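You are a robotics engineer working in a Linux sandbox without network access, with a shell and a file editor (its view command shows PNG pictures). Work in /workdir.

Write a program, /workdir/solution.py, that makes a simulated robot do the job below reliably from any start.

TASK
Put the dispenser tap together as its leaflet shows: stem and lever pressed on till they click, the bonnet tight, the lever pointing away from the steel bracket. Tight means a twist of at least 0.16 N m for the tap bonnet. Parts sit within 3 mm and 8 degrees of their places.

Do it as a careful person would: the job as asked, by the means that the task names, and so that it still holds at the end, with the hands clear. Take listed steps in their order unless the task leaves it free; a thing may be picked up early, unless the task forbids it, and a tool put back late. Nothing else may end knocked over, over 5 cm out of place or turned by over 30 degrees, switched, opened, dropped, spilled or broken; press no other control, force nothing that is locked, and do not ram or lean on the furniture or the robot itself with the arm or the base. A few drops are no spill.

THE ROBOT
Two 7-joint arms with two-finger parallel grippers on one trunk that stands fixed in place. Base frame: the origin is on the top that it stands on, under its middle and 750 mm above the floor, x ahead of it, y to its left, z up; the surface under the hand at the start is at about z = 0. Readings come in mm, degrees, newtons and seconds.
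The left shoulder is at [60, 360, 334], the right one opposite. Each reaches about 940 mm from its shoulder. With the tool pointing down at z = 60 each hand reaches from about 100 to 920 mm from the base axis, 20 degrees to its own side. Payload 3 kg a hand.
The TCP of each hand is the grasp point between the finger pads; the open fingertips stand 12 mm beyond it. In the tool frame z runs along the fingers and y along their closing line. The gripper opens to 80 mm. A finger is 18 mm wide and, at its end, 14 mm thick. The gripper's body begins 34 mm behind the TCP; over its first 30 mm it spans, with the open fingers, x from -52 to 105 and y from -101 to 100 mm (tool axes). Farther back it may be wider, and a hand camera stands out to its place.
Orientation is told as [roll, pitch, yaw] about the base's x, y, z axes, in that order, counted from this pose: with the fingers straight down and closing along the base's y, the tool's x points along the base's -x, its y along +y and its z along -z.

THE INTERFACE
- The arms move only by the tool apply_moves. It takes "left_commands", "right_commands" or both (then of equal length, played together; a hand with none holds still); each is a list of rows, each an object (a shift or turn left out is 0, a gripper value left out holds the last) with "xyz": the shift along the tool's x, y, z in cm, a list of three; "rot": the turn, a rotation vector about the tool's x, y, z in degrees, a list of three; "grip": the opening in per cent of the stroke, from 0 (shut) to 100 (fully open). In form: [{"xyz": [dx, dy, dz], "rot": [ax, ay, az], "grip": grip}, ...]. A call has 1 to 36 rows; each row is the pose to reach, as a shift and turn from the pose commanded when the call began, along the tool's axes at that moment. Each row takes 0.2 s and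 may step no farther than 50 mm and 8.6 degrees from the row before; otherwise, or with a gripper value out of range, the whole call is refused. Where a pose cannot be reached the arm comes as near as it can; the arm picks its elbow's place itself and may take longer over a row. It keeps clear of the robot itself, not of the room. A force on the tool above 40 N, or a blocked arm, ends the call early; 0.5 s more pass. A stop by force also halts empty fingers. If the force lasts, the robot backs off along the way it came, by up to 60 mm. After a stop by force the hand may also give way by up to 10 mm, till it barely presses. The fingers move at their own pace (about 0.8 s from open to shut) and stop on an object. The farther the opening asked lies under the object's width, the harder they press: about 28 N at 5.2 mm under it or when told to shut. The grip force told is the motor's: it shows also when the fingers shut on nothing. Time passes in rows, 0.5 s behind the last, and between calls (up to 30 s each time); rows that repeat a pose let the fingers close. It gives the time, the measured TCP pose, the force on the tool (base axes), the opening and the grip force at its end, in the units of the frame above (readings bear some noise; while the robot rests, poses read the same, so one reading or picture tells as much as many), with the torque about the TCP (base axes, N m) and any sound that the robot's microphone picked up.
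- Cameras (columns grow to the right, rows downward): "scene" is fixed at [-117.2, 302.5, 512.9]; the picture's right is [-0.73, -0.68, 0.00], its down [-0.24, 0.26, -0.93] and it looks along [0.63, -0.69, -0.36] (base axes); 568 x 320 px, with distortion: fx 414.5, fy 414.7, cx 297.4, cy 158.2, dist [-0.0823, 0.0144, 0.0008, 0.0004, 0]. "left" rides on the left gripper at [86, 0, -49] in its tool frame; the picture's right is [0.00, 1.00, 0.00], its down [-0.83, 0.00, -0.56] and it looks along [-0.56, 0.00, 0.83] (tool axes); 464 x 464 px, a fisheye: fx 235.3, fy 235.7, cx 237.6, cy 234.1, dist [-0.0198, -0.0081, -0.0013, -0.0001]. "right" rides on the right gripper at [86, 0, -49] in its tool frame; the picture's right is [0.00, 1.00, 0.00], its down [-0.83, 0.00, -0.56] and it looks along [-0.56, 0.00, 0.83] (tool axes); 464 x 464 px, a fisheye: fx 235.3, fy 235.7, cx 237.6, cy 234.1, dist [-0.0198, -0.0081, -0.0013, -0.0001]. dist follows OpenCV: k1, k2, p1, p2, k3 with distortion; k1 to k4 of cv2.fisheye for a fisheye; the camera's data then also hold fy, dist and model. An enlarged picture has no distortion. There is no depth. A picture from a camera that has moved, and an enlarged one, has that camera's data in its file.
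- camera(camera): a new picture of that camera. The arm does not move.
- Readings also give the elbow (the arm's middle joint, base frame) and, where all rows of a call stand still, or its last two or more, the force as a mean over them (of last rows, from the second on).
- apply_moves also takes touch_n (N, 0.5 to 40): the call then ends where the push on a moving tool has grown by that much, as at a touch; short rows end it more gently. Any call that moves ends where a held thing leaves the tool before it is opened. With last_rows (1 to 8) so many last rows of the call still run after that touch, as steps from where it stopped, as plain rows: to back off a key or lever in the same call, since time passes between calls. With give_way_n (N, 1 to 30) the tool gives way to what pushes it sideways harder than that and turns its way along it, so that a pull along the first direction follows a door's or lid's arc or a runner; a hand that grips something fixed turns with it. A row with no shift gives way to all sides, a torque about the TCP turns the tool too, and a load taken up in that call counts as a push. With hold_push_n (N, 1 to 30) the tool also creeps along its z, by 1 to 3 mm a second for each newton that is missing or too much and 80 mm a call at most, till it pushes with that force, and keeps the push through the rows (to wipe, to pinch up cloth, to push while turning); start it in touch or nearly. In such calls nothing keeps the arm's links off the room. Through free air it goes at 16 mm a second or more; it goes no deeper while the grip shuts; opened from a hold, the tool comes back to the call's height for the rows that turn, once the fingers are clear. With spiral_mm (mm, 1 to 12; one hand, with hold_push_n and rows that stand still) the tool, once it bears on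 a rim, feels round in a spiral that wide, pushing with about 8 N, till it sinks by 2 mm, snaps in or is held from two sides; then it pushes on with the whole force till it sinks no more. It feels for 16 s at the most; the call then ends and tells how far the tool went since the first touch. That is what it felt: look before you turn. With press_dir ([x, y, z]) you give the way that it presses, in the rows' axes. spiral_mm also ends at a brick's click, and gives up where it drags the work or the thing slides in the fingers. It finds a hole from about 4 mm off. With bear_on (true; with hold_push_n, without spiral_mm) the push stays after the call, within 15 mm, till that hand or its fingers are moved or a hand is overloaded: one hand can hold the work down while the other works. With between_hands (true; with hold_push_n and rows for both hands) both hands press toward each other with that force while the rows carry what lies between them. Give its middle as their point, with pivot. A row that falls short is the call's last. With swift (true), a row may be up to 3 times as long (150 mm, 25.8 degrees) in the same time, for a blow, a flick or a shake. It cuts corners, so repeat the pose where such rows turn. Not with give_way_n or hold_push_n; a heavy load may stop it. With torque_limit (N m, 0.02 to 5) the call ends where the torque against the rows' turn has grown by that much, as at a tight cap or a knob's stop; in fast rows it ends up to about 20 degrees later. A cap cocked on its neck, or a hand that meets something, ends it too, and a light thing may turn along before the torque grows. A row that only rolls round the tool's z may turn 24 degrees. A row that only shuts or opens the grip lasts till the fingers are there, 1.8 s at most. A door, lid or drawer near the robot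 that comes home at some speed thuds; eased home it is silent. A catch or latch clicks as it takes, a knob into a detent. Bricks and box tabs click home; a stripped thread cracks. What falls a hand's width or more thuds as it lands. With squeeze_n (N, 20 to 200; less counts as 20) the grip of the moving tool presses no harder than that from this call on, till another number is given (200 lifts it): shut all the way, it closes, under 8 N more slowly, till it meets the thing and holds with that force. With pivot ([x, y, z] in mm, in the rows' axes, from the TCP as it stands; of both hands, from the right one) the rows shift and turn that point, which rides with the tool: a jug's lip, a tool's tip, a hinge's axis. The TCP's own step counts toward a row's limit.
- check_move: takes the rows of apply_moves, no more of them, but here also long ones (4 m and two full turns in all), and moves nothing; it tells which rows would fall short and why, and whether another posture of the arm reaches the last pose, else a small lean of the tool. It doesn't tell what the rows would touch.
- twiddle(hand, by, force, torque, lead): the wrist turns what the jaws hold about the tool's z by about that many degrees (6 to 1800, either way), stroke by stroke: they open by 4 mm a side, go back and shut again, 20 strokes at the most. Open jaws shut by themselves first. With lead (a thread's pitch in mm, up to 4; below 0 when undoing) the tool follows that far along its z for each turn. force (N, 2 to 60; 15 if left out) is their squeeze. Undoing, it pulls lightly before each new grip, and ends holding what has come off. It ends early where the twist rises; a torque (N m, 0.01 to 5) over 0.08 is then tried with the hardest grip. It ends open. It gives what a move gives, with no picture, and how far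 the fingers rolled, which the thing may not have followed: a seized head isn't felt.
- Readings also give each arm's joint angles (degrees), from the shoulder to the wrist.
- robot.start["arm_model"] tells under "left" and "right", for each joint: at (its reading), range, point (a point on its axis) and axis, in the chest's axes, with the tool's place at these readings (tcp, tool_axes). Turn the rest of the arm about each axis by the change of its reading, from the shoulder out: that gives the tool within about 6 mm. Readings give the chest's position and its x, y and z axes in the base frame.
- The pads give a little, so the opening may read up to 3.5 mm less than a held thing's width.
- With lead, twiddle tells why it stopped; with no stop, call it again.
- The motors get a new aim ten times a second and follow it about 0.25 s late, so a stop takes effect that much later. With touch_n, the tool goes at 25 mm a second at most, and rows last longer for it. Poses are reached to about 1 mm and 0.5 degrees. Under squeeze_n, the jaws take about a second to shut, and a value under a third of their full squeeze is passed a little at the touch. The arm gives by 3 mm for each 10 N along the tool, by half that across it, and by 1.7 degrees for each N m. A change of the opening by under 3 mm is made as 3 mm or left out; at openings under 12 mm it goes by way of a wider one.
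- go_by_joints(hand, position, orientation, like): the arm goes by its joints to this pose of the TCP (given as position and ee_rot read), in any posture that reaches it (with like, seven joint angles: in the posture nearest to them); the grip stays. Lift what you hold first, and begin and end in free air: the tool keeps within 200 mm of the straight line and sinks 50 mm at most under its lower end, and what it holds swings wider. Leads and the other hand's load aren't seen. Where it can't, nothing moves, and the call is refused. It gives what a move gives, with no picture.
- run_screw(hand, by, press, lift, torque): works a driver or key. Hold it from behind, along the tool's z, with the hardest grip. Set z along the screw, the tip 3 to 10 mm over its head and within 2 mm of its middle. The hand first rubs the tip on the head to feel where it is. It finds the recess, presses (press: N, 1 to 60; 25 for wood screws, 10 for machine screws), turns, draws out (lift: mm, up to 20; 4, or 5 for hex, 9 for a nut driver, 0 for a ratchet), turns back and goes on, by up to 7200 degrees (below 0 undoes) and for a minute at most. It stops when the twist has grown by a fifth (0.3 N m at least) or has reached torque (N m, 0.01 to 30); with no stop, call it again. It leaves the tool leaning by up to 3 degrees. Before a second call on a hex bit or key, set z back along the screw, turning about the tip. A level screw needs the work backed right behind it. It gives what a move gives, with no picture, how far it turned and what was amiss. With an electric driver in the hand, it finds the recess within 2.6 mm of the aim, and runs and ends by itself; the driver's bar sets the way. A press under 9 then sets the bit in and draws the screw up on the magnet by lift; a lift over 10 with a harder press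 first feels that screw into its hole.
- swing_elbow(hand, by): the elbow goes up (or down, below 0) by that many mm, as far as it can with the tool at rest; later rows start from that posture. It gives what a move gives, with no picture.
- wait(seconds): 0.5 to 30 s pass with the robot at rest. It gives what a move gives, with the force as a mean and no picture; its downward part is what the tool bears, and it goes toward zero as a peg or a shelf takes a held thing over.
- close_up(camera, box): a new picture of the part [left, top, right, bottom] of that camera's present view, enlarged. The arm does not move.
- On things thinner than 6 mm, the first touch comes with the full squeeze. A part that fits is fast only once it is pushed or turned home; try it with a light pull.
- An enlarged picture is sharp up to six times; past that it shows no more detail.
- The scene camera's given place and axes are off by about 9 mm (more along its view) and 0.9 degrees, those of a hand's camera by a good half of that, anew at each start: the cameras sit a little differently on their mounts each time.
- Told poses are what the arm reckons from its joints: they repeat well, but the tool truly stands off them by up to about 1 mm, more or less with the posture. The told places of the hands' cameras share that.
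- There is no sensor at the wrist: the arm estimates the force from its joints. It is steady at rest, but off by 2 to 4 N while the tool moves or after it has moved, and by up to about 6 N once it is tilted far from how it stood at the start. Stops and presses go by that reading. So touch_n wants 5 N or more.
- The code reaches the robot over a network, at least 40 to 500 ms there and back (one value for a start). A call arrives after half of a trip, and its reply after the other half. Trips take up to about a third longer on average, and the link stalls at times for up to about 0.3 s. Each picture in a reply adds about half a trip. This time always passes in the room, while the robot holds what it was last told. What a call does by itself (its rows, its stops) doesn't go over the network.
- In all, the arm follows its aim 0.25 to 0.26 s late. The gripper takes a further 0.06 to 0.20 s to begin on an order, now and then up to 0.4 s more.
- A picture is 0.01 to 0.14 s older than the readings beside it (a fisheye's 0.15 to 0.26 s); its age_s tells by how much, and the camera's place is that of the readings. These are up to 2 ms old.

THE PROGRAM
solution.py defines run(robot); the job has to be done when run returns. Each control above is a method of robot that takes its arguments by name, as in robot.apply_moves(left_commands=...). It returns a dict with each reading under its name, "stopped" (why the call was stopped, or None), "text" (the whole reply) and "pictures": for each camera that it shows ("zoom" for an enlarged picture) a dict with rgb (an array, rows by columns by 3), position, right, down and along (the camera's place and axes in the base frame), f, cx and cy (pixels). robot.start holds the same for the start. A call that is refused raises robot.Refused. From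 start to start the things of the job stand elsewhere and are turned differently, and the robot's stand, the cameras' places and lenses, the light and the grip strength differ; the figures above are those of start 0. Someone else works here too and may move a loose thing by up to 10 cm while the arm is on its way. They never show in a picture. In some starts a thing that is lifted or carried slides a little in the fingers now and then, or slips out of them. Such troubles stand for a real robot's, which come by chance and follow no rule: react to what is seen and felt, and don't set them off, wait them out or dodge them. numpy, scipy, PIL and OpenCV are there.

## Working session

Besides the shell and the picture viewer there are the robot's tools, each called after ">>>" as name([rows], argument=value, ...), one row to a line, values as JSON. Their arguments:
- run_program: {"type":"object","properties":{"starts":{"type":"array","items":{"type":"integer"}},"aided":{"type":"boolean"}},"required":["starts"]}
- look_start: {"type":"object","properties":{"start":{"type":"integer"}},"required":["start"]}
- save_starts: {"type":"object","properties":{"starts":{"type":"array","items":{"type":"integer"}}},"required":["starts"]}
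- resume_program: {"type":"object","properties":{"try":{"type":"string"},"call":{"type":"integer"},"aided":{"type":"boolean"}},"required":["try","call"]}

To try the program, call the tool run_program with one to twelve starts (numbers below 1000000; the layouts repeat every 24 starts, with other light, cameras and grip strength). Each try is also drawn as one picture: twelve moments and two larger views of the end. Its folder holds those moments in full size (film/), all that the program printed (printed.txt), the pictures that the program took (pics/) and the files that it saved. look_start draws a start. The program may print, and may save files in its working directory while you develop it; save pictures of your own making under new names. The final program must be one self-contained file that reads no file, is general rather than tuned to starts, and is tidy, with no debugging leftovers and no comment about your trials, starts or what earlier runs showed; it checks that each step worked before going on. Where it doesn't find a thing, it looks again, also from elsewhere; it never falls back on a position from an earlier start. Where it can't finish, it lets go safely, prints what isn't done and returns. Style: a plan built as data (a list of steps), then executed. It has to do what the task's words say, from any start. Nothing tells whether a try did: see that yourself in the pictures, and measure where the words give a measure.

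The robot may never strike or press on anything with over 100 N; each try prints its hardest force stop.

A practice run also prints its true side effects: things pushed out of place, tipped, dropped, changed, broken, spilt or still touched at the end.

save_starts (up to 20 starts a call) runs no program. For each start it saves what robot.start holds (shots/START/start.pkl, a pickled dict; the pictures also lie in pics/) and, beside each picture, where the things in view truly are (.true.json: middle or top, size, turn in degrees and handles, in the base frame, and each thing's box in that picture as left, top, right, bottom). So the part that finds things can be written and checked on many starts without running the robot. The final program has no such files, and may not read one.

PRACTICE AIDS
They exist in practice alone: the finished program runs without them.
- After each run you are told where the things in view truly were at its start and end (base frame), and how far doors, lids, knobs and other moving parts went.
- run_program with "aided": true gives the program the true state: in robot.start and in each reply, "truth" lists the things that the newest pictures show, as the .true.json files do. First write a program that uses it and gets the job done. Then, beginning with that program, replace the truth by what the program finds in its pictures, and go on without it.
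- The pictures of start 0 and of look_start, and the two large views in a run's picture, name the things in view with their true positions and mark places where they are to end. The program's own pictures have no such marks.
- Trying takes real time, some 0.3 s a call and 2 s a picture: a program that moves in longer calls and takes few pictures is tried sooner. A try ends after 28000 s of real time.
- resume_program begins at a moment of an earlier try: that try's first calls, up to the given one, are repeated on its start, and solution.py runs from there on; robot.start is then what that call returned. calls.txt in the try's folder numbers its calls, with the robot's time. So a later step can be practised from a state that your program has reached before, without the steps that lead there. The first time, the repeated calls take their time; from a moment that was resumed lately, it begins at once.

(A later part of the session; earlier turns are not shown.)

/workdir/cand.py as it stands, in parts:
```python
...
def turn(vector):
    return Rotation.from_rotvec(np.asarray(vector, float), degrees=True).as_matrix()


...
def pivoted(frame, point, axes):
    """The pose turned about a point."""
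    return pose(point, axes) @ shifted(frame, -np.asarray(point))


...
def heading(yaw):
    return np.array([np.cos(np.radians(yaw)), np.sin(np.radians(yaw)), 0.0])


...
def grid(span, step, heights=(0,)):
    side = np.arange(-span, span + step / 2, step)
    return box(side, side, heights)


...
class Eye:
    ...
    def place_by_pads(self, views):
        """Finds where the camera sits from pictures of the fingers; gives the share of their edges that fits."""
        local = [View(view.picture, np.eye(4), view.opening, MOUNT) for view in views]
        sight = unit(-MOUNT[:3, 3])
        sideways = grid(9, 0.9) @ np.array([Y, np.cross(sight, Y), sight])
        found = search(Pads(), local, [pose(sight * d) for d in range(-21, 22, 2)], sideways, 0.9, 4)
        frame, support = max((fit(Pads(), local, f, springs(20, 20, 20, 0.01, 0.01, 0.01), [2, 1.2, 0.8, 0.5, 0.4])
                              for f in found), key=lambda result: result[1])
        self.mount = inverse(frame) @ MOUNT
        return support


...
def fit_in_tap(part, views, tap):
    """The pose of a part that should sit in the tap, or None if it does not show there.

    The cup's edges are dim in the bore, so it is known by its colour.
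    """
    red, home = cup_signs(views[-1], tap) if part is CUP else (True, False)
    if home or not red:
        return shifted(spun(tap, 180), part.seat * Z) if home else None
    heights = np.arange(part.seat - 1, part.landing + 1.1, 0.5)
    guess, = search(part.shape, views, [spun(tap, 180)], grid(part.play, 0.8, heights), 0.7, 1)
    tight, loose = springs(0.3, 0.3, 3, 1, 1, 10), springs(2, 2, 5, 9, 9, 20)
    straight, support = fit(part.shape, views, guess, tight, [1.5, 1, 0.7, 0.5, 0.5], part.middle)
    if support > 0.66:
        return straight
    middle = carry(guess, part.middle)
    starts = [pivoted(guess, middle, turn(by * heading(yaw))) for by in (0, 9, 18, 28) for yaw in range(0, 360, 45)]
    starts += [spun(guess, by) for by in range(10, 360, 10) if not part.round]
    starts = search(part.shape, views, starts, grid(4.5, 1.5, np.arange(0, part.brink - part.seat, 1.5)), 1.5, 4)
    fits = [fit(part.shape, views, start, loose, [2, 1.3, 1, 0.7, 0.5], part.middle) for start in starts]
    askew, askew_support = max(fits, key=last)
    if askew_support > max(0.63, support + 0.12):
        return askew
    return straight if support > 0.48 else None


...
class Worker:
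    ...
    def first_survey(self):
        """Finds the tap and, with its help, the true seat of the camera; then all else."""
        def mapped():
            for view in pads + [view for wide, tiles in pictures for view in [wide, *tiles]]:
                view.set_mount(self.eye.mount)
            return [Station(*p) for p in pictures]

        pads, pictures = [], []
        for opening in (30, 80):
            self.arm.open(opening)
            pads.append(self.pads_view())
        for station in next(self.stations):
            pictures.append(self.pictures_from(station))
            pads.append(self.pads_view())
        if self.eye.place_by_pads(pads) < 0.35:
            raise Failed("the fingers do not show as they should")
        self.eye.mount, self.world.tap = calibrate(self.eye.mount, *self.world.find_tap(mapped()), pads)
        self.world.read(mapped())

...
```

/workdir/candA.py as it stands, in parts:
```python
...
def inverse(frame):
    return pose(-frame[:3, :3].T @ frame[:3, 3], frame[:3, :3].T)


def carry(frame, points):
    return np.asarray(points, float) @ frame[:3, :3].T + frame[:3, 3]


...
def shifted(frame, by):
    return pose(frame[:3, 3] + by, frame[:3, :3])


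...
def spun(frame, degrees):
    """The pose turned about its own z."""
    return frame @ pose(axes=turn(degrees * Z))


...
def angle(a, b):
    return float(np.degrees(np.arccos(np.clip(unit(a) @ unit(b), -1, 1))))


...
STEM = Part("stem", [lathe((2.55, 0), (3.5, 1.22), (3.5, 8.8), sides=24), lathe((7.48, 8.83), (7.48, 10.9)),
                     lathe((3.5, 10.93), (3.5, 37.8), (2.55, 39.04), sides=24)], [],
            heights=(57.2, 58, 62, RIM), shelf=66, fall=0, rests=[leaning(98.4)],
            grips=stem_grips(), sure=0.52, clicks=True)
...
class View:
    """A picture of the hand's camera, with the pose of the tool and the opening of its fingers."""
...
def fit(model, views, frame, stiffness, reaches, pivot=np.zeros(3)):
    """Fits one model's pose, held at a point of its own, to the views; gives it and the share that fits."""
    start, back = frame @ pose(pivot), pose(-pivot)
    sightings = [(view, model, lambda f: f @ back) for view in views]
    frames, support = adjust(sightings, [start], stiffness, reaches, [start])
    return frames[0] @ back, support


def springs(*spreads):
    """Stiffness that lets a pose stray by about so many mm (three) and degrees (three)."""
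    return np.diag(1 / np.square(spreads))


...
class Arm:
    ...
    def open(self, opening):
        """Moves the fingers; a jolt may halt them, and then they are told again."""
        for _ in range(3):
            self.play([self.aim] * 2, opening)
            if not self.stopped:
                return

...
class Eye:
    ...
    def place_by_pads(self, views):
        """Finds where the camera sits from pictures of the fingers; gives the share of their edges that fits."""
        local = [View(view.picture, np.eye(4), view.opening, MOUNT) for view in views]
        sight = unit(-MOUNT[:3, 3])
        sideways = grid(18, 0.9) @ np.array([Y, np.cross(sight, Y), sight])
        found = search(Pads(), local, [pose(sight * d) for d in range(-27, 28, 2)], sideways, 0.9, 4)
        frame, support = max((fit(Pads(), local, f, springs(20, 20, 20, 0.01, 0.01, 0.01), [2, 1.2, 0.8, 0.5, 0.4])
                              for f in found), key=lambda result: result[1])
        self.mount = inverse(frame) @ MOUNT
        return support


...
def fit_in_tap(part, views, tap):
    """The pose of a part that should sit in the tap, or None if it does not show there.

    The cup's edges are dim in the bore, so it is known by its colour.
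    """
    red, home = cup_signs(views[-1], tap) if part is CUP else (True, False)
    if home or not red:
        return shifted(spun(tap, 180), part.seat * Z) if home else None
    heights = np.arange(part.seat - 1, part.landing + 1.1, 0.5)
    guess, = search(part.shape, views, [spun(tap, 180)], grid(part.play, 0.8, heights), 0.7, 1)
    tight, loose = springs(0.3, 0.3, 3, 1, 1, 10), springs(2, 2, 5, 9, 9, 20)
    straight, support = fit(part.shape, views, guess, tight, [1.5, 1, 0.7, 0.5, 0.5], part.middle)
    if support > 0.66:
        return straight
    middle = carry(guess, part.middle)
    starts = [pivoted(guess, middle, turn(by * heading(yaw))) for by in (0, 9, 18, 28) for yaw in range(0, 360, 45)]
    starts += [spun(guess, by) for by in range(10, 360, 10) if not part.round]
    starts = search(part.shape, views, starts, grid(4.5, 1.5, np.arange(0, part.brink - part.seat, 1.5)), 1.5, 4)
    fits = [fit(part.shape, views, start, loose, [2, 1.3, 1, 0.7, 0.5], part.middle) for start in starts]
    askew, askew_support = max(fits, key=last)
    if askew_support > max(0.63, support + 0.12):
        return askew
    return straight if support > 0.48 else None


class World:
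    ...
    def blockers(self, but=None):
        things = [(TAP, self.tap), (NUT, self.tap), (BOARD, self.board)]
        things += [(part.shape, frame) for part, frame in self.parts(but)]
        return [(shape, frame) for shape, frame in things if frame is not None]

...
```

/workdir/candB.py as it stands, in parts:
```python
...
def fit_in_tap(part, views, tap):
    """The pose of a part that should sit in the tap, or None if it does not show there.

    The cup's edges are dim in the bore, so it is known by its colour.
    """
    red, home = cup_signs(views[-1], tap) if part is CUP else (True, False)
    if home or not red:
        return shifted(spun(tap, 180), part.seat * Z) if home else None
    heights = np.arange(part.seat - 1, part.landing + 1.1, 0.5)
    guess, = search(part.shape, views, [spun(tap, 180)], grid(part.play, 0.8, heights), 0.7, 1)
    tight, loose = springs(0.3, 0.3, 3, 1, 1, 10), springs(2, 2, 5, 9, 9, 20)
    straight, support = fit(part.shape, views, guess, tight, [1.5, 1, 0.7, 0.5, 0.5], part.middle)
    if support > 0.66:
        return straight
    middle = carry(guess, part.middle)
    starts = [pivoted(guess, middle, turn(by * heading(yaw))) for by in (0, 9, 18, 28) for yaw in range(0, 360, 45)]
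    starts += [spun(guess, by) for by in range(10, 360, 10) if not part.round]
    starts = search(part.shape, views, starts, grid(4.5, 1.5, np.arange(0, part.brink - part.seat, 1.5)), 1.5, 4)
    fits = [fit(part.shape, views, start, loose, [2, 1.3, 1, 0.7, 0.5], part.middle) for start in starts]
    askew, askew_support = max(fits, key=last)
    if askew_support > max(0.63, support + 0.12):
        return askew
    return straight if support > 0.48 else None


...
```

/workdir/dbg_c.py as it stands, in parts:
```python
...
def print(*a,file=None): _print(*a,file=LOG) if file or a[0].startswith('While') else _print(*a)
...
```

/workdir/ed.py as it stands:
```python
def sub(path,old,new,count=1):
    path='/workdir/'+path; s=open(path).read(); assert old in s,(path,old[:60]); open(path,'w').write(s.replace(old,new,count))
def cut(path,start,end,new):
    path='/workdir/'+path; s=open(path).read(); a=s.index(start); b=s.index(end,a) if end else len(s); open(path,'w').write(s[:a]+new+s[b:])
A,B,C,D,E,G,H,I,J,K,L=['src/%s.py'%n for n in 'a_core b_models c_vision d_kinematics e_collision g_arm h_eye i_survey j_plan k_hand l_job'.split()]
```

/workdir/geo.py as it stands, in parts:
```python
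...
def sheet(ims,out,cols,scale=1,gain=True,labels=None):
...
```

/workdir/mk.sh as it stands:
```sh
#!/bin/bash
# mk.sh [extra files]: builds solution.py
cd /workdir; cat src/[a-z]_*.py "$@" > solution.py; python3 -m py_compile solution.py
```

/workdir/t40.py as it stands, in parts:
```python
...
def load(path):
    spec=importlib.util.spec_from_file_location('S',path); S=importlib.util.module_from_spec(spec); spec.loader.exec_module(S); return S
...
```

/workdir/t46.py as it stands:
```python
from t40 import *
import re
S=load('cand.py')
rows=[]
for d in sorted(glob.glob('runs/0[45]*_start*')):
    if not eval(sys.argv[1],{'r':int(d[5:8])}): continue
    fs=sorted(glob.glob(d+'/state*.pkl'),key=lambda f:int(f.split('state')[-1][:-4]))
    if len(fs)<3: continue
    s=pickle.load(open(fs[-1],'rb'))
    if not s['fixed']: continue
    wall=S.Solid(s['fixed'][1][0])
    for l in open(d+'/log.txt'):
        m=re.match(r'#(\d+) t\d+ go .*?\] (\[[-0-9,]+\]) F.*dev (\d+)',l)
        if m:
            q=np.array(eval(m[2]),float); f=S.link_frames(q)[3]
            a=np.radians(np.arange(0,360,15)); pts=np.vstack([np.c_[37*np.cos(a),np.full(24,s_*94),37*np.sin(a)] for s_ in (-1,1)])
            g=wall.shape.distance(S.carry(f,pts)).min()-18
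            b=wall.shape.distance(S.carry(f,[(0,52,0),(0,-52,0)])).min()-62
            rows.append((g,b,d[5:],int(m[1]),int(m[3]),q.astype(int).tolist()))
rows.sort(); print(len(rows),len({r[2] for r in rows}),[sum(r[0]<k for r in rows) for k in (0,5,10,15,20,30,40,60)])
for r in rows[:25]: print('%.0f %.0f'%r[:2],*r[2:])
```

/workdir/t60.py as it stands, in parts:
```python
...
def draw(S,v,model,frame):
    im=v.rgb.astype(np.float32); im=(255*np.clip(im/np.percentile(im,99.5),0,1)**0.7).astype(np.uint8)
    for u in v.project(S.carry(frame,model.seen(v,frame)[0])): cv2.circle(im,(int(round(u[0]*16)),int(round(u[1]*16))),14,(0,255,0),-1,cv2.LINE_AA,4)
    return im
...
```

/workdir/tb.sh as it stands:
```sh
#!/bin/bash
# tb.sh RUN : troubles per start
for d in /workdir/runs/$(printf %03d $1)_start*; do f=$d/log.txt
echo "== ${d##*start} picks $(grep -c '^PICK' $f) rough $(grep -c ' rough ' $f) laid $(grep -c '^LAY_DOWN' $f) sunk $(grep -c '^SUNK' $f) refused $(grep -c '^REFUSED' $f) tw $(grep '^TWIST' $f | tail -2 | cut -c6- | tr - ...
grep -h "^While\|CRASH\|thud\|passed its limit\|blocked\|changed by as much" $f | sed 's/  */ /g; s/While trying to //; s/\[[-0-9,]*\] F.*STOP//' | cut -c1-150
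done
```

```bash
cd /workdir && cat > t62.py <<'E'
import sys,glob,time,pickle,numpy as np,cv2
from t40 import load
from t60 import draw
from geo import sheet
S=load(sys.argv[1]); N={p.name:p for p in S.PARTS}
def getview(f):
    d=pickle.load(open(f,'rb'))
    v=S.View(d['pic'],d['tool'],d['op'],S.inverse(d['tool'])@d['camera'])
    tap=d['tap']; v.blockers[1:]=[(S.BORE,tap)]+[(N[k].shape,S.spun(S.shifted(tap,h*S.Z),180)) for k,h in d['seated'].items()]
    return v,d
if __name__=='__main__':
    vs=[getview('runs/061_start204/o%03d.pkl'%k) for k in (23,24)]; ims=[]
    for n in (1,2):
        views=[v for v,d in vs[:n]]; tap=vs[0][1]['tap']; t=time.time()
        f=S.fit_in_tap(S.STEM,views,tap)
        print(n,None if f is None else (S.carry(f,S.STEM.middle)-tap[:3,3],S.angle(f[:3,2],S.Z),S.fit(S.STEM.shape,views,f,S.springs(*[.01]*6),[0.5])[1]),time.time()-t)
        if f is not None: ims+=[draw(S,v,S.STEM.shape,f) for v in views]
    if ims: sheet(ims,'v/m1.png',3,scale=1,gain=False)
E
python3 t62.py cand.py; sed 's/grid(4.5, 1.5, np.arange(0, part.brink/grid(9, 1.5, np.arange(0, part.brink/' candA.py > candB.py; python3 t62.py candB.py
```

```text
1 None 0.315671443939209
2 None 0.5742945671081543
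1 (array([-0.4,  8.3, 85.4]), 4.051492768812769, np.float64(0.8484531742870542)) 0.43337345123291016
2 (array([-1.1,  8.2, 86.2]), 4.024829308083097, np.float64(0.8163782624293465)) 0.7940845489501953
```

View /workdir/v/m1.png

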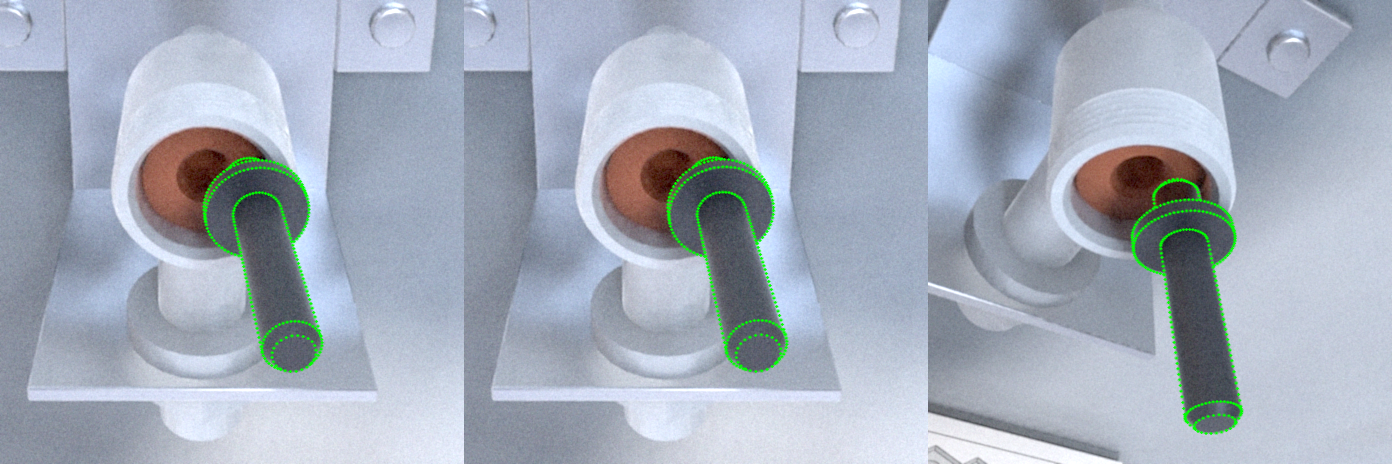

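```bash
cd /workdir && cp -r src src_v8 && python3 - <<'E'
from ed import *
sub(H,'sideways = grid(9, 0.9)','sideways = grid(18, 0.9)')
sub(H,'range(-21, 22, 2)','range(-27, 28, 2)')
sub(K,'self.eye.place_by_pads(pads) < 0.35','self.eye.place_by_pads(pads) < 0.5')
sub(I,'grid(4.5, 1.5, np.arange(0, part.brink','grid(12, 1.5, np.arange(0, part.brink')
sub(I,'''    starts = [pivoted(guess, middle, turn(by * heading(yaw))) for by in (0, 9, 18, 28) for yaw in range(0, 360, 45)]
''','''    starts = [guess] + [pivoted(guess, middle, turn(by * heading(yaw)))
                        for by in (9, 18, 28, 40) for yaw in range(0, 360, 30)]
''')
E
cat src/[a-z]_*.py > candB.py; cat > t63.py <<'E'
import sys,glob,pickle,time,numpy as np
from t40 import load
A,B=load('cand.py'),load('candB.py')
n=0
for f in sorted(glob.glob('runs/0[456]*_start*/o*.pkl')):
    if int(f[5:8])<44: continue
    d=pickle.load(open(f,'rb'))
    if d['label']!='in': continue
    out=[]
    for S in (A,B):
        N={p.name:p for p in S.PARTS}; part=N[d['extra'][0]]
        v=S.View(d['pic'],d['tool'],d['op'],S.inverse(d['tool'])@d['camera'])
        tap=d['tap']; v.blockers[1:]=[(S.BORE,tap)]+[(N[k].shape,S.spun(S.shifted(tap,h*S.Z),180)) for k,h in d['seated'].items()]
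        r=S.fit_in_tap(part,[v],tap)
        out.append(None if r is None else np.r_[r[:3,3]-tap[:3,3],S.angle(r[:3,2],S.Z)])
    n+=1
    a,b=out
    if (a is None)!=(b is None) or a is not None and abs(a-b).max()>0.5: print(f,part.name,a,b,flush=True)
print(n)
E
python3 t63.py; python3 t62.py candB.py
```

```text
runs/050_start157/o022.pkl spring [-1.6 -0.7 69.3  0.2] [-2.  -0.9 69.9 13. ]
runs/061_start204/o023.pkl stem None [ 1.1  7.2 62.2  5.4]
runs/061_start204/o024.pkl stem None [-0.9  7.1 66.3  4.2]
runs/061_start208/o041.pkl lever [ 1.1  0.8 86.9  5.5] [ 7.3  2.8 95.   9.1]
166
1 (array([ 2.1,  8.8, 81.7]), 5.402735306019821, np.float64(0.7343969868949908)) 0.5724072456359863
2 (array([-1.1,  8.2, 86.2]), 4.031800581621501, np.float64(0.8210235114071468)) 1.131509780883789
```

```bash
cd /workdir && python3 - <<'E'
from ed import *
sub(I,'grid(12, 1.5, np.arange(0, part.brink - part.seat, 1.5)), 1.5, 4)','grid(10.5, 1.5, np.arange(0, part.brink - part.seat, 1.5)), 1.5, 8)')
sub(I,'''    starts = [guess] + [pivoted(guess, middle, turn(by * heading(yaw)))
                        for by in (9, 18, 28, 40) for yaw in range(0, 360, 30)]
''','''    starts = [guess] + [pivoted(guess, middle, turn(by * heading(yaw)))
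                        for by in (9, 18, 28, 38) for yaw in range(0, 360, 45)]
''')
E
cat src/[a-z]_*.py > candB.py;python3 t63.py; python3 t62.py candB.py; grep -n "INTAP\|While\|PICK\|STEP\|SUNK\|held" runs/061_start208/log.txt | sed -n '/STEP put the lever/,$p' | cut -c1-200; grep INTAP runs/050_start157/log.txt
```

```text
runs/050_start157/o022.pkl spring [-1.6 -0.7 69.3  0.2] [-2.  -0.9 69.9 13. ]
runs/061_start204/o023.pkl stem None [ 1.6  7.2 60.8  6.6]
runs/061_start204/o024.pkl stem None [-0.9  7.1 66.3  4.1]
runs/061_start208/o040.pkl lever [ 0.1  0.7 87.5  0.6] [ 0.6  0.8 86.3  5.4]
166
1 (array([ 3. ,  8.9, 80.2]), 6.578874054346694, np.float64(0.7003420371424977)) 0.47549939155578613
2 (array([-1. ,  8.3, 86.2]), 4.026748597226786, np.float64(0.8183774652738942)) 0.9095299243927002
452:STEP put the lever on the stem, pointing away from the bracket call 420 cpu 40
453:PICK lever cost 4 point [ 0.  0. 10.] w 17.9  pitch 15 lean 7 goal [ 451.8 -381.8   18.6] open 27.9 q [ 33.  14. -27. 154.  56.  13. -92.] 1s
466:  o27 held lever mid [ 441.1 -391.2    6.9] tilt 19.7 az -133 yaw -136.5 sup 0.83 point [-0.2  0.   7.4] moved [-0.   0.   0.1] [-0.8 -2.2  0.6] 
468:#435 t599 go   [ 431.3 -353.5   65.5] [58,16,-50,155,48,24,-64] F [-0.5 -0.9  0.9] 0.15 op 0.0 28  dev 6 STOP stopped : the held thing left the tool; the commanded pose is now the  
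469:While trying to put the lever on the stem, pointing away from the bracket: the lever is not in the fingers
482:PICK lever cost 100 point [15.5  0.  14. ] w 48.9  pitch -135 lean 45 goal [ 427.7 -358.2   14.3] open 58.9 q [  70.   24.  -56.  155. -138.   23.   10.] 23s
496:  o30 held lever mid [ 427.9 -358.5    9.3] tilt 178.9 az -141 yaw 56.0 sup 0.87 point [-7.2 -0.   8. ] moved [ 0.  -0.  -0.4] [-1.  -0.3 -0.5] 
504:#486 t687 go   [ 430.8 -404.    62.9] [63,31,-61,145,-143,0,-149] F [ 0.4 -1.9  0.4] 0.29 op 0.0 20  dev 9 STOP stopped : the held thing left the tool; the commanded pose is now the  
505:While trying to put the lever on the stem, pointing away from the bracket: the lever is not in the fingers
518:PICK lever cost 106 point [15.5  0.  14. ] w 48.9  pitch -135 lean 45 goal [ 422.8 -389.4   14.7] open 58.9 q [ 16.  17.  -6. 149. -63.  48. -19.] 10s
531:  o33 held lever mid [ 422.7 -389.4    9.2] tilt 179.0 az 170 yaw -3.7 sup 0.91 point [-7.  -0.1  8.2] moved [-0.  -0.  -0.3] [-0.6 -0.1 -0.8] 
536:#533 t770 go   [ 422.1 -435.1   88.7] [50,13,-44,156,-84,44,-64] F [-0.6 -2.5 -0.5] 0.24 op 0.0 18  dev 1 STOP stopped : the held thing left the tool; the commanded pose is now the  
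537:While trying to put the lever on the stem, pointing away from the bracket: the lever is not in the fingers
548:PICK lever cost 22 point [ 0.  0. 10.] w 17.9  pitch -45 lean 24 goal [ 324.1 -511.6   18.1] open 36.5 q [ 21.  25. -17. 150. 126. -19. -13.] 1s
563:  o36 held lever mid [ 316.2 -524.     7.6] tilt 23.8 az -119 yaw -125.0 sup 0.75 point [-1.9 -0.1  4.3] moved [ 0.7 -0.1 -2.5] [4.2 2.2 6.2] 
573:  o37 held lever mid [ 322.5 -214.8  125.1] tilt 2.8 az -151 yaw 179.3 sup 0.89 point [-2.4  0.   4. ] moved [-0.5  0.1 -0.3] [ 0.5  2.6 -0.5] 
577:  o38 held lever mid [ 322.3 -215.2  114.1] tilt 0.6 az -18 yaw 179.9 sup 0.83 point [-2.5  0.   4. ] moved [-0. -0.  0.] [ 0.2 -0.7 -0.2] 
588:SUNK push 1.9 held at [ 338.  -215.3   87.4]
599:SUNK push 27.0 held at [ 338.3 -215.4   86.6]
601:  o39 held lever mid [ 322.9 -215.2   96.2] tilt 0.3 az 20 yaw 179.3 sup 0.88 point [-2.5  0.   4. ] moved [-0.  0.  0.] [ 0.1 -0.  -0.1] 
609:  o40 INTAP lever [ 0.1  0.7 87.4] tilt 0.6 yaw -177.3 sup 0.59 
616:  o41 INTAP lever [ 0.7  0.7 86.1] tilt 5.3 yaw -173.6 sup 0.85 
617:While trying to put the lever on the stem, pointing away from the bracket: the lever does not sit in the tap
618:PICK lever cost 7 point [ 0.  0. 10.] w 17.9  pitch 15 lean 20 goal [ 335.6 -215.1  101.7] open 28.4 q [ -43.  -20.   58.  163. -115.  -16.  -52.] 1s
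631:  o44 held lever mid [ 322.  -216.2   94. ] tilt 5.2 az -160 yaw -172.9 sup 0.82 point [0.5 0.  5.8] moved [-0.1  0.  -0.3] [ 0.1 -0.1 -0.3] 
636:  o45 held lever mid [ 322.3 -216.9  124.8] tilt 0.5 az -178 yaw -174.9 sup 0.70 point [ 0.7 -0.   5.7] moved [ 0.2 -0.  -0.1] [ 1.4  0.6 -5.3] 
639:  o46 held lever mid [ 322.1 -215.3  125. ] tilt 0.2 az -22 yaw -179.9 sup 0.75 point [ 0.7 -0.   5.7] moved [-0. -0. -0.] [-0.  -0.  -0.1] 
643:  o47 held lever mid [ 322.2 -215.1  114.2] tilt 0.3 az -33 yaw 179.4 sup 0.70 point [ 0.6 -0.   5.7] moved [-0. -0.  0.] [0.  0.1 0.2] 
655:SUNK push 1.1 held at [ 337.9 -214.9   85.5]
662:SUNK push 12.7 held at [ 338.4 -214.7   84.1]
672:  o48 INTAP lever [-0.1  0.1 83.5] tilt 0.6 yaw 179.7 sup 0.74 
673:STEP press the lever till it clicks call 668 cpu 212
674:STEP take the hand away call 668 cpu 212
  o5 INTAP seal cup [ 0.  -0.  46.1] tilt 0.2 yaw 179.5 sup 0.53 
  o15 INTAP stem [-0.1  0.4 57. ] tilt 0.2 yaw 180.0 sup 0.86 
  o22 INTAP spring [-1.6 -0.7 68.9] tilt 0.1 yaw -179.4 sup 0.65 
  o32 INTAP bonnet [-0.1 -0.1 67.2] tilt 0.1 yaw -179.9 sup 0.93 
  o33 INTAP bonnet [ 0.   0.  62.7] tilt 0.1 yaw -179.0 sup 0.94 
  o39 INTAP lever [-0.   0.3 84.2] tilt 0.3 yaw -179.2 sup 0.87 
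```

```bash
cd /workdir && python3 - <<'E'
from ed import *
sub(I,'if askew_support > max(0.63, support + 0.12):','if askew_support > max(0.63, support + 0.04 + part.doubt):')
E
cat src/[a-z]_*.py > candB.py;python3 t63.py; grep -il "leant\|blocked" runs/061*/log.txt; grep -c "another posture" runs/061*/log.txt | tr '\n' ' '; python3 t46.py "r==61" | tail -15; ./mk.sh dbg.py
```

```text
runs/061_start204/o023.pkl stem None [ 1.6  7.2 60.8  6.6]
runs/061_start204/o024.pkl stem None [-0.9  7.1 66.3  4.1]
runs/061_start208/o040.pkl lever [ 0.1  0.7 87.5  0.6] [ 0.6  0.8 86.3  5.4]
166
runs/061_start200/log.txt:0 runs/061_start201/log.txt:0 runs/061_start202/log.txt:0 runs/061_start203/log.txt:0 runs/061_start204/log.txt:0 runs/061_start205/log.txt:0 runs/061_start206/log.txt:0 runs/061_start207/log.txt:0 runs/061_start208/log.txt:0 runs/061_start209/log.txt:0 runs/061_start210/log.txt:0 runs/061_start211/log.txt:0 0 0 [0, 0, 0, 0, 0, 0, 0, 0]
```

>>> run_program(starts=[204])

```text
start 204: the program ran to its end; ended at 583 s after 446 calls; force stops 0; side effects: none; picture: runs/062_start204/film.png
truly, at the start (base frame, mm): seal cup middle [405.0, -179.0, 10.0], turned -180.0 degrees; tap spring middle [231.0, -212.0, 6.0], turned 132.0 degrees; valve stem middle [490.0, -363.0, 6.0], turned -100.0 degrees; tap bonnet middle [402.0, -428.0, 19.0], turned 159.0 degrees; blue tap lever middle [262.0, -459.0, 10.0], turned 97.0 degrees; dispenser tap leaflet middle [636.0, -307.0, 133.0], turned -91.0 degrees; mill spindle middle [403.0, 5.0, 68.0], turned -90.0 degrees; tap parts board middle [331.0, -433.0, 13.0], turned -89.0 degrees; spring collar middle [403.0, 59.0, 18.0], turned -90.0 degrees; domed nut middle [346.0, 2.0, 23.0],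 turned -90.0 degrees; mill spring middle [403.0, 113.0, 20.0], turned -90.0 degrees; thumb nut middle [346.0, 56.0, 21.0], turned -90.0 degrees; mill parts board middle [348.0, 85.0, 11.0], turned -90.0 degrees; crank knob middle [290.0, 30.0, 29.0], turned -90.0 degrees; thumb nut middle [346.0, 109.0, 21.0], turned -90.0 degrees; grind ring middle [406.0, 167.0, 21.0], turned -90.0 degrees
truly, at the end (base frame, mm): seal cup middle [338.0, -214.0, 56.0], turned 148.0 degrees; valve stem middle [338.0, -214.0, 77.0], turned -8.0 degrees; tap bonnet middle [338.0, -215.0, 73.0], turned -154.0 degrees; blue tap lever middle [323.0, -214.0, 93.0], turned -90.0 degrees; hand mill leaflet middle [642.0, 330.0, 133.0], turned -90.0 degrees; mill spindle middle [403.0, 5.0, 68.0], turned -90.0 degrees; tap parts board middle [331.0, -433.0, 13.0], turned -89.0 degrees; dispenser tap leaflet middle [636.0, -307.0, 133.0], turned -91.0 degrees; domed nut middle [346.0, 2.0, 23.0], turned -90.0 degrees; crank knob middle [290.0, 30.0, 29.0], turned -90.0 degrees; mill case middle [333.0, 300.0, 69.0], turned -90.0 degrees; grind ring middle [406.0, 167.0, 21.0], turned -90.0 degrees; mill spring middle [403.0, 113.0, 20.0], turned -90.0 degrees; thumb nut middle [346.0, 56.0, 21.0], turned -90.0 degrees; cone burr middle [342.0, 165.0, 23.0], turned -90.0 degrees; spring collar middle [403.0, 59.0, 18.0], turned -90.0 degrees
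The tap is assembled.
```

```bash
cd /workdir && ./tb.sh 62; cat mk.sh; ./mk.sh && cp solution.py final_d.py && wc -l solution.py && awk 'length>120' solution.py | wc -l; python3 -m pyflakes solution.py 2>&1 | head; grep -n "print(\|open(\|pickle\|import " solution.py | grep -v "arm.open\|self.open"
```

```text
== 204 picks 6 rough 0 laid 1 sunk 7 refused 4 tw  0.35 0.11 END call 442 cpu 81
#99 t142 ap 3 tou=7 [ 469.3 -105.9 14.2]  stopped in row 3 : the force on the tool changed by as much as was ask 
#100 t143 ap 2 tou=7 [ 469.8 -106.6 14.2]  stopped in row 2 : the force on the tool changed by as much as was ask 
#!/bin/bash
# mk.sh [extra files]: builds solution.py
cd /workdir; cat src/[a-z]_*.py "$@" > solution.py; python3 -m py_compile solution.py
2257 solution.py
0
python3.13: No module named pyflakes
5:import functools
6:import itertools
8:import cv2
9:import numpy as np
10:from scipy import ndimage
11:from scipy.spatial import ConvexHull
12:from scipy.spatial.transform import Rotation
774:    def open(self, opening):
2248:            print(f"While trying to {aim}: {trouble}")
2257:    print("Not done: " + "; ".join(step[0] for step in left) if left else "The tap is assembled.")
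```

```bash
cd /workdir && cat src/d_kinematics.py src/e_collision.py src/g_arm.py
```

```text
# ---------------------------------------------------------------- the right arm's kinematics

SHOULDER = np.array([60.0, -360, 334])
LINKS = np.array([SHOULDER, (0, 0, 0), (0, 0, 316), (82.5, 0, 0), (-82.5, 0, 384), (0, 0, 0), (-88, 0, 207)])
JOINT_AXES = (2, 1, 2, 1, 2, 1, 2)
# The shoulder's joints are kept well inside their ranges: beyond, the robot picks a posture of its own.
JOINT_RANGE = np.array([(-148, 148), (-68, 99), (-150, 150), (6, 174), (-164, 164), (-33, 179), (-209, 119)])


def about(axis, radians):
    """A stack of turns about one coordinate axis."""
    i, j = (axis + 1) % 3, (axis + 2) % 3
    out = np.zeros(np.shape(radians) + (3, 3))
    out[..., axis, axis] = 1
    out[..., i, i] = out[..., j, j] = np.cos(radians)
    out[..., j, i] = np.sin(radians)
    out[..., i, j] = -out[..., j, i]
    return out


def link_frames(joints):
    """The poses of the seven links for each posture; the last one is the tool's."""
    joints = np.radians(joints)
    frames = np.zeros(joints.shape + (4, 4))
    frames[..., 3, 3] = 1
    place, axes = np.zeros(3), np.eye(3)
    for i, (link, axis) in enumerate(zip(LINKS, JOINT_AXES)):
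        place = place + axes @ link
        axes = axes @ about(axis, joints[..., i])
        frames[..., i, :3, :3], frames[..., i, :3, 3] = axes, place
    return frames


def tool_at(joints):
    return link_frames(joints)[..., 6, :, :]


def joint_room(joints):
    """Degrees left to the nearest joint limit."""
    return np.minimum(joints - JOINT_RANGE[:, 0], JOINT_RANGE[:, 1] - joints).min(-1)


def postures(tool, step=4):
    """Postures that put the tool at that pose, sampled along the last joint."""
    q7 = np.radians(np.arange(*JOINT_RANGE[6], step)).repeat(2)
    branch = np.resize([1, -1], len(q7))
    wrist_axes = tool[:3, :3] @ about(2, -q7)
    reach = SHOULDER - tool[:3, 3] + wrist_axes @ LINKS[6]
    upper, lower = LINKS[2] + LINKS[3], LINKS[4]
    a, b, far = np.linalg.norm(upper), np.linalg.norm(lower), np.linalg.norm(reach, axis=1)
    with np.errstate(invalid="ignore"):
        q4 = np.radians(angle(upper, lower)) + np.arccos((far ** 2 - a * a - b * b) / (2 * a * b))
        back = -about(1, -q4) @ upper - lower
        x, y, z = np.einsum("nji,nj->in", wrist_axes, reach)
        q6 = branch * np.arccos(back[:, 2] / np.hypot(x, z)) - np.arctan2(x, z)
    q5 = np.arctan2(0, back[:, 0]) - np.arctan2(y, np.cos(q6) * x + np.sin(q6) * z)
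    m = wrist_axes @ (about(1, q4) @ about(2, q5) @ about(1, q6)).transpose(0, 2, 1)
    q1, q3 = np.arctan2(m[:, 1, 2], m[:, 0, 2]), np.arctan2(m[:, 2, 1], -m[:, 2, 0])
    q2 = np.arctan2(np.hypot(m[:, 0, 2], m[:, 1, 2]), m[:, 2, 2])
    found = np.degrees(np.r_[np.c_[q1, q2, q3, q4, q5, q6, q7], np.c_[q1 + np.pi, -q2, q3 + np.pi, q4, q5, q6, q7]])
    middle = JOINT_RANGE.mean(1)
    found = wrap(found - middle) + middle
    return found[joint_room(found) > 0]


def between(start, goal, step, turn_step):
    """Poses along the straight way from one pose to another, the goal included."""
    way = difference(start, goal)
    count = int(max(np.linalg.norm(way[:3]) / step, np.linalg.norm(way[3:]) / turn_step)) + 1
    return [nudged(start, way * (i + 1) / count) for i in range(count)]


def follow(joints, tools):
    """The postures that the arm takes, with the least joint motion, along a row of tool poses."""
    path = []
    for tool in tools:
        for _ in range(3):
            frames = link_frames(joints)
            axes = frames[np.arange(7), :3, JOINT_AXES]
            slopes = np.c_[np.cross(axes, frames[6, :3, 3] - frames[:, :3, 3]) / 300, axes].T
            left = difference(frames[6], tool) / np.repeat([300, np.degrees(1)], 3)
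            joints = joints + np.degrees(slopes.T @ np.linalg.solve(slopes @ slopes.T + 1e-4 * np.eye(6), left))
        path.append(joints)


# ---------------------------------------------------------------- keeping clear

def prism(outline, ys):
    """A solid from an outline in x and z, drawn out along y."""
    return np.array([(x, y, z) for x, z in outline for y in ys], float)


FINGER = (prism([(s * x, z) for s in (-1, 1) for x, z in ((8.8, -6), (8.8, 9.5), (6.5, 12))], (0, 15)),
          np.vstack([box((-9, 9), (8, 15), [4]), box((-10.5, 10.5), (12, 27), (-24, -34))]))
PALM = (np.vstack([box((-x, x), (-y, y), zs) for x, y, zs in ((10, 92, [-34]), (18, 83, [-34]), (12, 102, (-45, -100)),
                                                              (20, 92, (-45, -100)))]),
        box((-31, 31), (-50, 50), (-75, -113)), box((-52, -20), (-15, 15), (-46, -84)),
        prism([(70, -50), (90, -46), (107, -64), (108, -76), (100, -90), (70, -80)], (-18, 18)),
        prism([(20, -85), (30, -105), (100, -90), (70, -65)], (-10, 10)),
        lathe((46, -110), (46, -165), sides=12), box((-30, 30), (-92, 80), (-113, -160)))
WRIST = lathe((48, -200), (48, -240), (48, -280), sides=12)
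TRUNK = box((-250, 70), (-35, 35), (0, 1200))
# Where the left hand waits, and the room that its arm then takes.
LEFT_PARKING = (500, 250, 400)
LEFT_ARM = box((-100, 680), (110, 900), (330, 1200))
# The arm's foot, with the room that the robot keeps from it.
FOOT = lathe((103, 0), (103, 170), (60, 260), sides=24) + SHOULDER * (1, 1, 0)
PALM_MARGIN, LINK_MARGIN, SLIT = 3, 15, 0.4

# Balls that cover the arm's links: link, centre in the link's frame, radius. The elbow's are ample, as it may stray.
BALLS = np.array([(2, 0, 0, -170, 62), (2, 0, 0, -90, 62), (3, 0, -52, 0, 86), (3, 0, 52, 0, 86),
                  (4, 0, 0, -320, 62), (4, 0, 0, -245, 60), (4, 0, 55, -180, 45), (4, 0, 80, -120, 38),
                  (4, 0, 85, -60, 40), (4, 0, 78, 0, 54), (5, 0, 0, 0, 56), (5, -44, 0, 0, 54),
                  (5, -88, 0, -55, 36), (5, -88, 0, 0, 36), (5, -88, 0, 45, 36)], float)
# Rods that the hand and wrist must miss: link, two ends in the link's frame, radius, balls they may touch.
RODS = [(0, (0, 0, -334), (0, 0, -60), 86, 5), (1, (0, -70, 0), (0, 70, 0), 75, 6), (1, (0, 0, 0), (0, 0, 250), 62, 7),
        (4, (0, 0, -330), (0, 0, -230), 58, len(BALLS)), (4, (0, 50, -200), (0, 88, -40), 32, len(BALLS))]


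class Solid:
    """An obstacle, to be missed by the margin."""

    def __init__(self, clouds, frame=np.eye(4), margin=0.0):
        self.shape, self.margin = Shape(*[carry(frame, c) for c in clouds]), margin
        self.low, self.high = self.shape.points.min(0), self.shape.points.max(0)


class Hand:
    """Points on the hand in the tool's frame, as close together as asked, and the room that each needs."""

    def __init__(self, finger_spacing, palm_spacing):
        finger, palm = skin(finger_spacing, *FINGER), np.vstack([skin(palm_spacing, *PALM), WRIST])
        self.shut = np.vstack([finger, finger * (1, -1, 1), palm])
        self.spread = np.outer(np.repeat([0.5, -0.5, 0], [len(finger), len(finger), len(palm)]), Y)
        self.room = np.repeat([0.0, PALM_MARGIN], [2 * len(finger), len(palm)])

    def at(self, tools, openings):
        return carry_each(np.array(tools), self.shut + np.reshape(openings, (-1, 1, 1)) * self.spread)

    def gaps(self, solids, tools, openings, enough):
        """For each tool pose, the room that the hand keeps from the solids at that opening."""
        return gap(solids, self.at(tools, openings), self.room, enough)


HAND_CORNERS, COARSE_HAND, FINE_HAND = Hand(500, 500), Hand(8, 20), Hand(3.5, 10)


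def hand_shape(opening):
    """What of the hand can come between its camera and a thing."""
    fingers = [(cloud + Y * opening / 2) * (1, side, 1) for cloud in FINGER for side in (1, -1)]
    return Shape(box((-20, 20), (-103, 103), (-34, -100)), *fingers)


def gap_to_each(solids, points, room=0.0, enough=40.0):
    """For each solid and each row of points, how much more than their room they keep from it, up to enough."""
    room = np.broadcast_to(room, points.shape[:-1])
    least = np.full((len(solids), len(points)), float(enough))
    low, high = points - room[..., None], points + room[..., None]
    lowest, highest = low.min((0, 1)), high.max((0, 1))
    for solid, rows in zip(solids, least):
        under, over = solid.low - enough - solid.margin, solid.high + enough + solid.margin
        if (highest > under).all() and (lowest < over).all():
            near = np.nonzero(((high > under) & (low < over)).all(2))
            np.minimum.at(rows, near[0], solid.shape.distance(points[near]) - room[near] - solid.margin)
    return least


def gap(solids, points, room=0.0, enough=40.0):
    return gap_to_each(solids, points, room, enough).min(0, initial=enough)


def links_gaps(solids, path):
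    """For each solid, and last for the arm itself, the room that the links keep from it in each posture."""
    frames = link_frames(path)
    holders = frames[:, BALLS[:, 0].astype(int)]
    balls = (holders[..., :3, :3] @ BALLS[:, 1:4, None])[..., 0] + holders[..., :3, 3]
    points = np.concatenate([balls, carry_each(frames[:, 6], np.vstack(PALM))], axis=1)
    radii = np.r_[BALLS[:, 4], np.zeros(points.shape[1] - len(BALLS))] + LINK_MARGIN
    least = np.full(len(path), 40.0)
    for link, start, end, radius, skip in RODS:
        a, b = carry_each(frames[:, link], np.array([start, end], float)).transpose(1, 0, 2)[:, :, None]
        t = np.clip(((points[:, skip:] - a) * (b - a)).sum(-1) / ((b - a) ** 2).sum(-1), 0, 1)
        apart = np.linalg.norm(points[:, skip:] - a - t[..., None] * (b - a), axis=-1)
        least = np.minimum(least, (apart - radii[skip:]).min(1) - radius)
    return np.vstack([gap_to_each(solids, balls, BALLS[:, 4] + LINK_MARGIN), least])


# ---------------------------------------------------------------- moving the arm

DOWN = np.diag([-1.0, 1, -1])


def tool_axes(roll, pitch, yaw):
    return Rotation.from_euler("xyz", [roll, pitch, yaw], degrees=True).as_matrix() @ DOWN


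class Arm:
    """The right arm: its latest readings, the pose that it was last told and its moves."""

    def __init__(self, robot):
        self.robot, self.clicks = robot, 0
        self.note(robot.start)

    def note(self, reply, aim=None):
        self.tool = pose(reply["right_position"], tool_axes(*reply["right_ee_rot"]))
        self.joints = np.array(reply["right_joint angles"])
        self.force, self.torque = np.array(reply["right_wrist_force"]), np.array(reply["right_torque"])
        self.opening, self.squeeze = reply["right_opening"], reply["right_grip_force"]
        self.stopped = reply["stopped"]
        self.clicks += any("snap" in line or "click" in line for line in reply["text"].splitlines() if "heard" in line)
        short = "out of reach" in reply["text"]
        self.aim = self.tool if aim is None or self.stopped or short else aim
        if short:
            raise Failed("the arm cannot get there")

    def play(self, tools, opening=None, **options):
        steps = [inverse(self.aim) @ tool for tool in tools]
        grip = {} if opening is None else {"grip": float(np.clip(opening / 0.8, 0, 100))}
        rows = [{"xyz": (s[:3, 3] / 10).tolist(), "rot": turn_of(s[:3, :3]).tolist(), **grip} for s in steps]
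        self.note(self.robot.apply_moves(right_commands=rows, **options), tools[-1])

    def open(self, opening):
        """Moves the fingers; a jolt may halt them, and then they are told again."""
        for _ in range(3):
            self.play([self.aim] * 2, opening)
            if not self.stopped:
                return

    def move(self, goal, step=8.0, turn_step=5.0, **options):
        """Goes straight to the pose, step mm to a row."""
        step = max(step, np.linalg.norm(goal[:3, 3] - self.aim[:3, 3]) / 32)
        self.play(between(self.aim, goal, step, turn_step) + [goal], **options)

    def approach(self, goal, shares=(0.5, 0.8, 1)):
        """Goes gently to the pose in legs, each making up for the lag of the last; False if it meets something."""
        start = self.tool
        for share in shares:
            tool = nudged(start, share * difference(start, goal))
            for _ in range(2):
                self.move(nudged(tool, np.clip(difference(self.tool, self.aim), -1.5, 1.5)), 3, touch_n=7)
                if not self.stopped:
                    break
            else:
                return False
        return True

    def sink(self, depth, limit, step):
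        """Goes down in short steps, yielding sideways, till it is that deep, pushes with that force or hears a click.

        Gives the push at the end.
        """
        free, floor, clicks = self.force, self.tool[2, 3] - depth, self.clicks
        for _ in range(int((depth + limit / 3) / step) + 2):
            push, left = self.force - free, self.tool[2, 3] - floor
            if push[2] > limit or left < 0.3 or self.clicks > clicks:
                break
            aside = 0.1 * unit(push * (1, 1, 0)) * max(np.linalg.norm(push[:2]) - 2.5, 0)
            self.move(shifted(self.aim, aside - Z * min(step, left + 0.3)))
            if self.stopped:
                break
        return self.force[2] - free[2]

    def relax(self):
        self.move(self.tool)

    def take_posture(self, joints, halvings=3):
        """Goes by the joints; where the robot finds no way, in shorter legs, and the shortest of them straight."""
        tool = tool_at(joints)
        orientation = Rotation.from_matrix(tool[:3, :3] @ DOWN).as_euler("xyz", degrees=True)
        try:
            self.note(self.robot.go_by_joints(hand="right", position=tool[:3, 3].tolist(),
                                              orientation=orientation.tolist(), like=joints.tolist()), tool)
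        except self.robot.Refused:
            if halvings:
                for leg in ((self.joints + joints) / 2, joints):
                    self.take_posture(leg, halvings - 1)
            else:
                self.move(tool, 12)
        if self.stopped:
            raise Failed("the arm was stopped on its way")
        if abs(link_frames(self.joints) - link_frames(joints))[:, :3, 3].max() > 90:
            raise Failed("the arm took another posture than it should")
```

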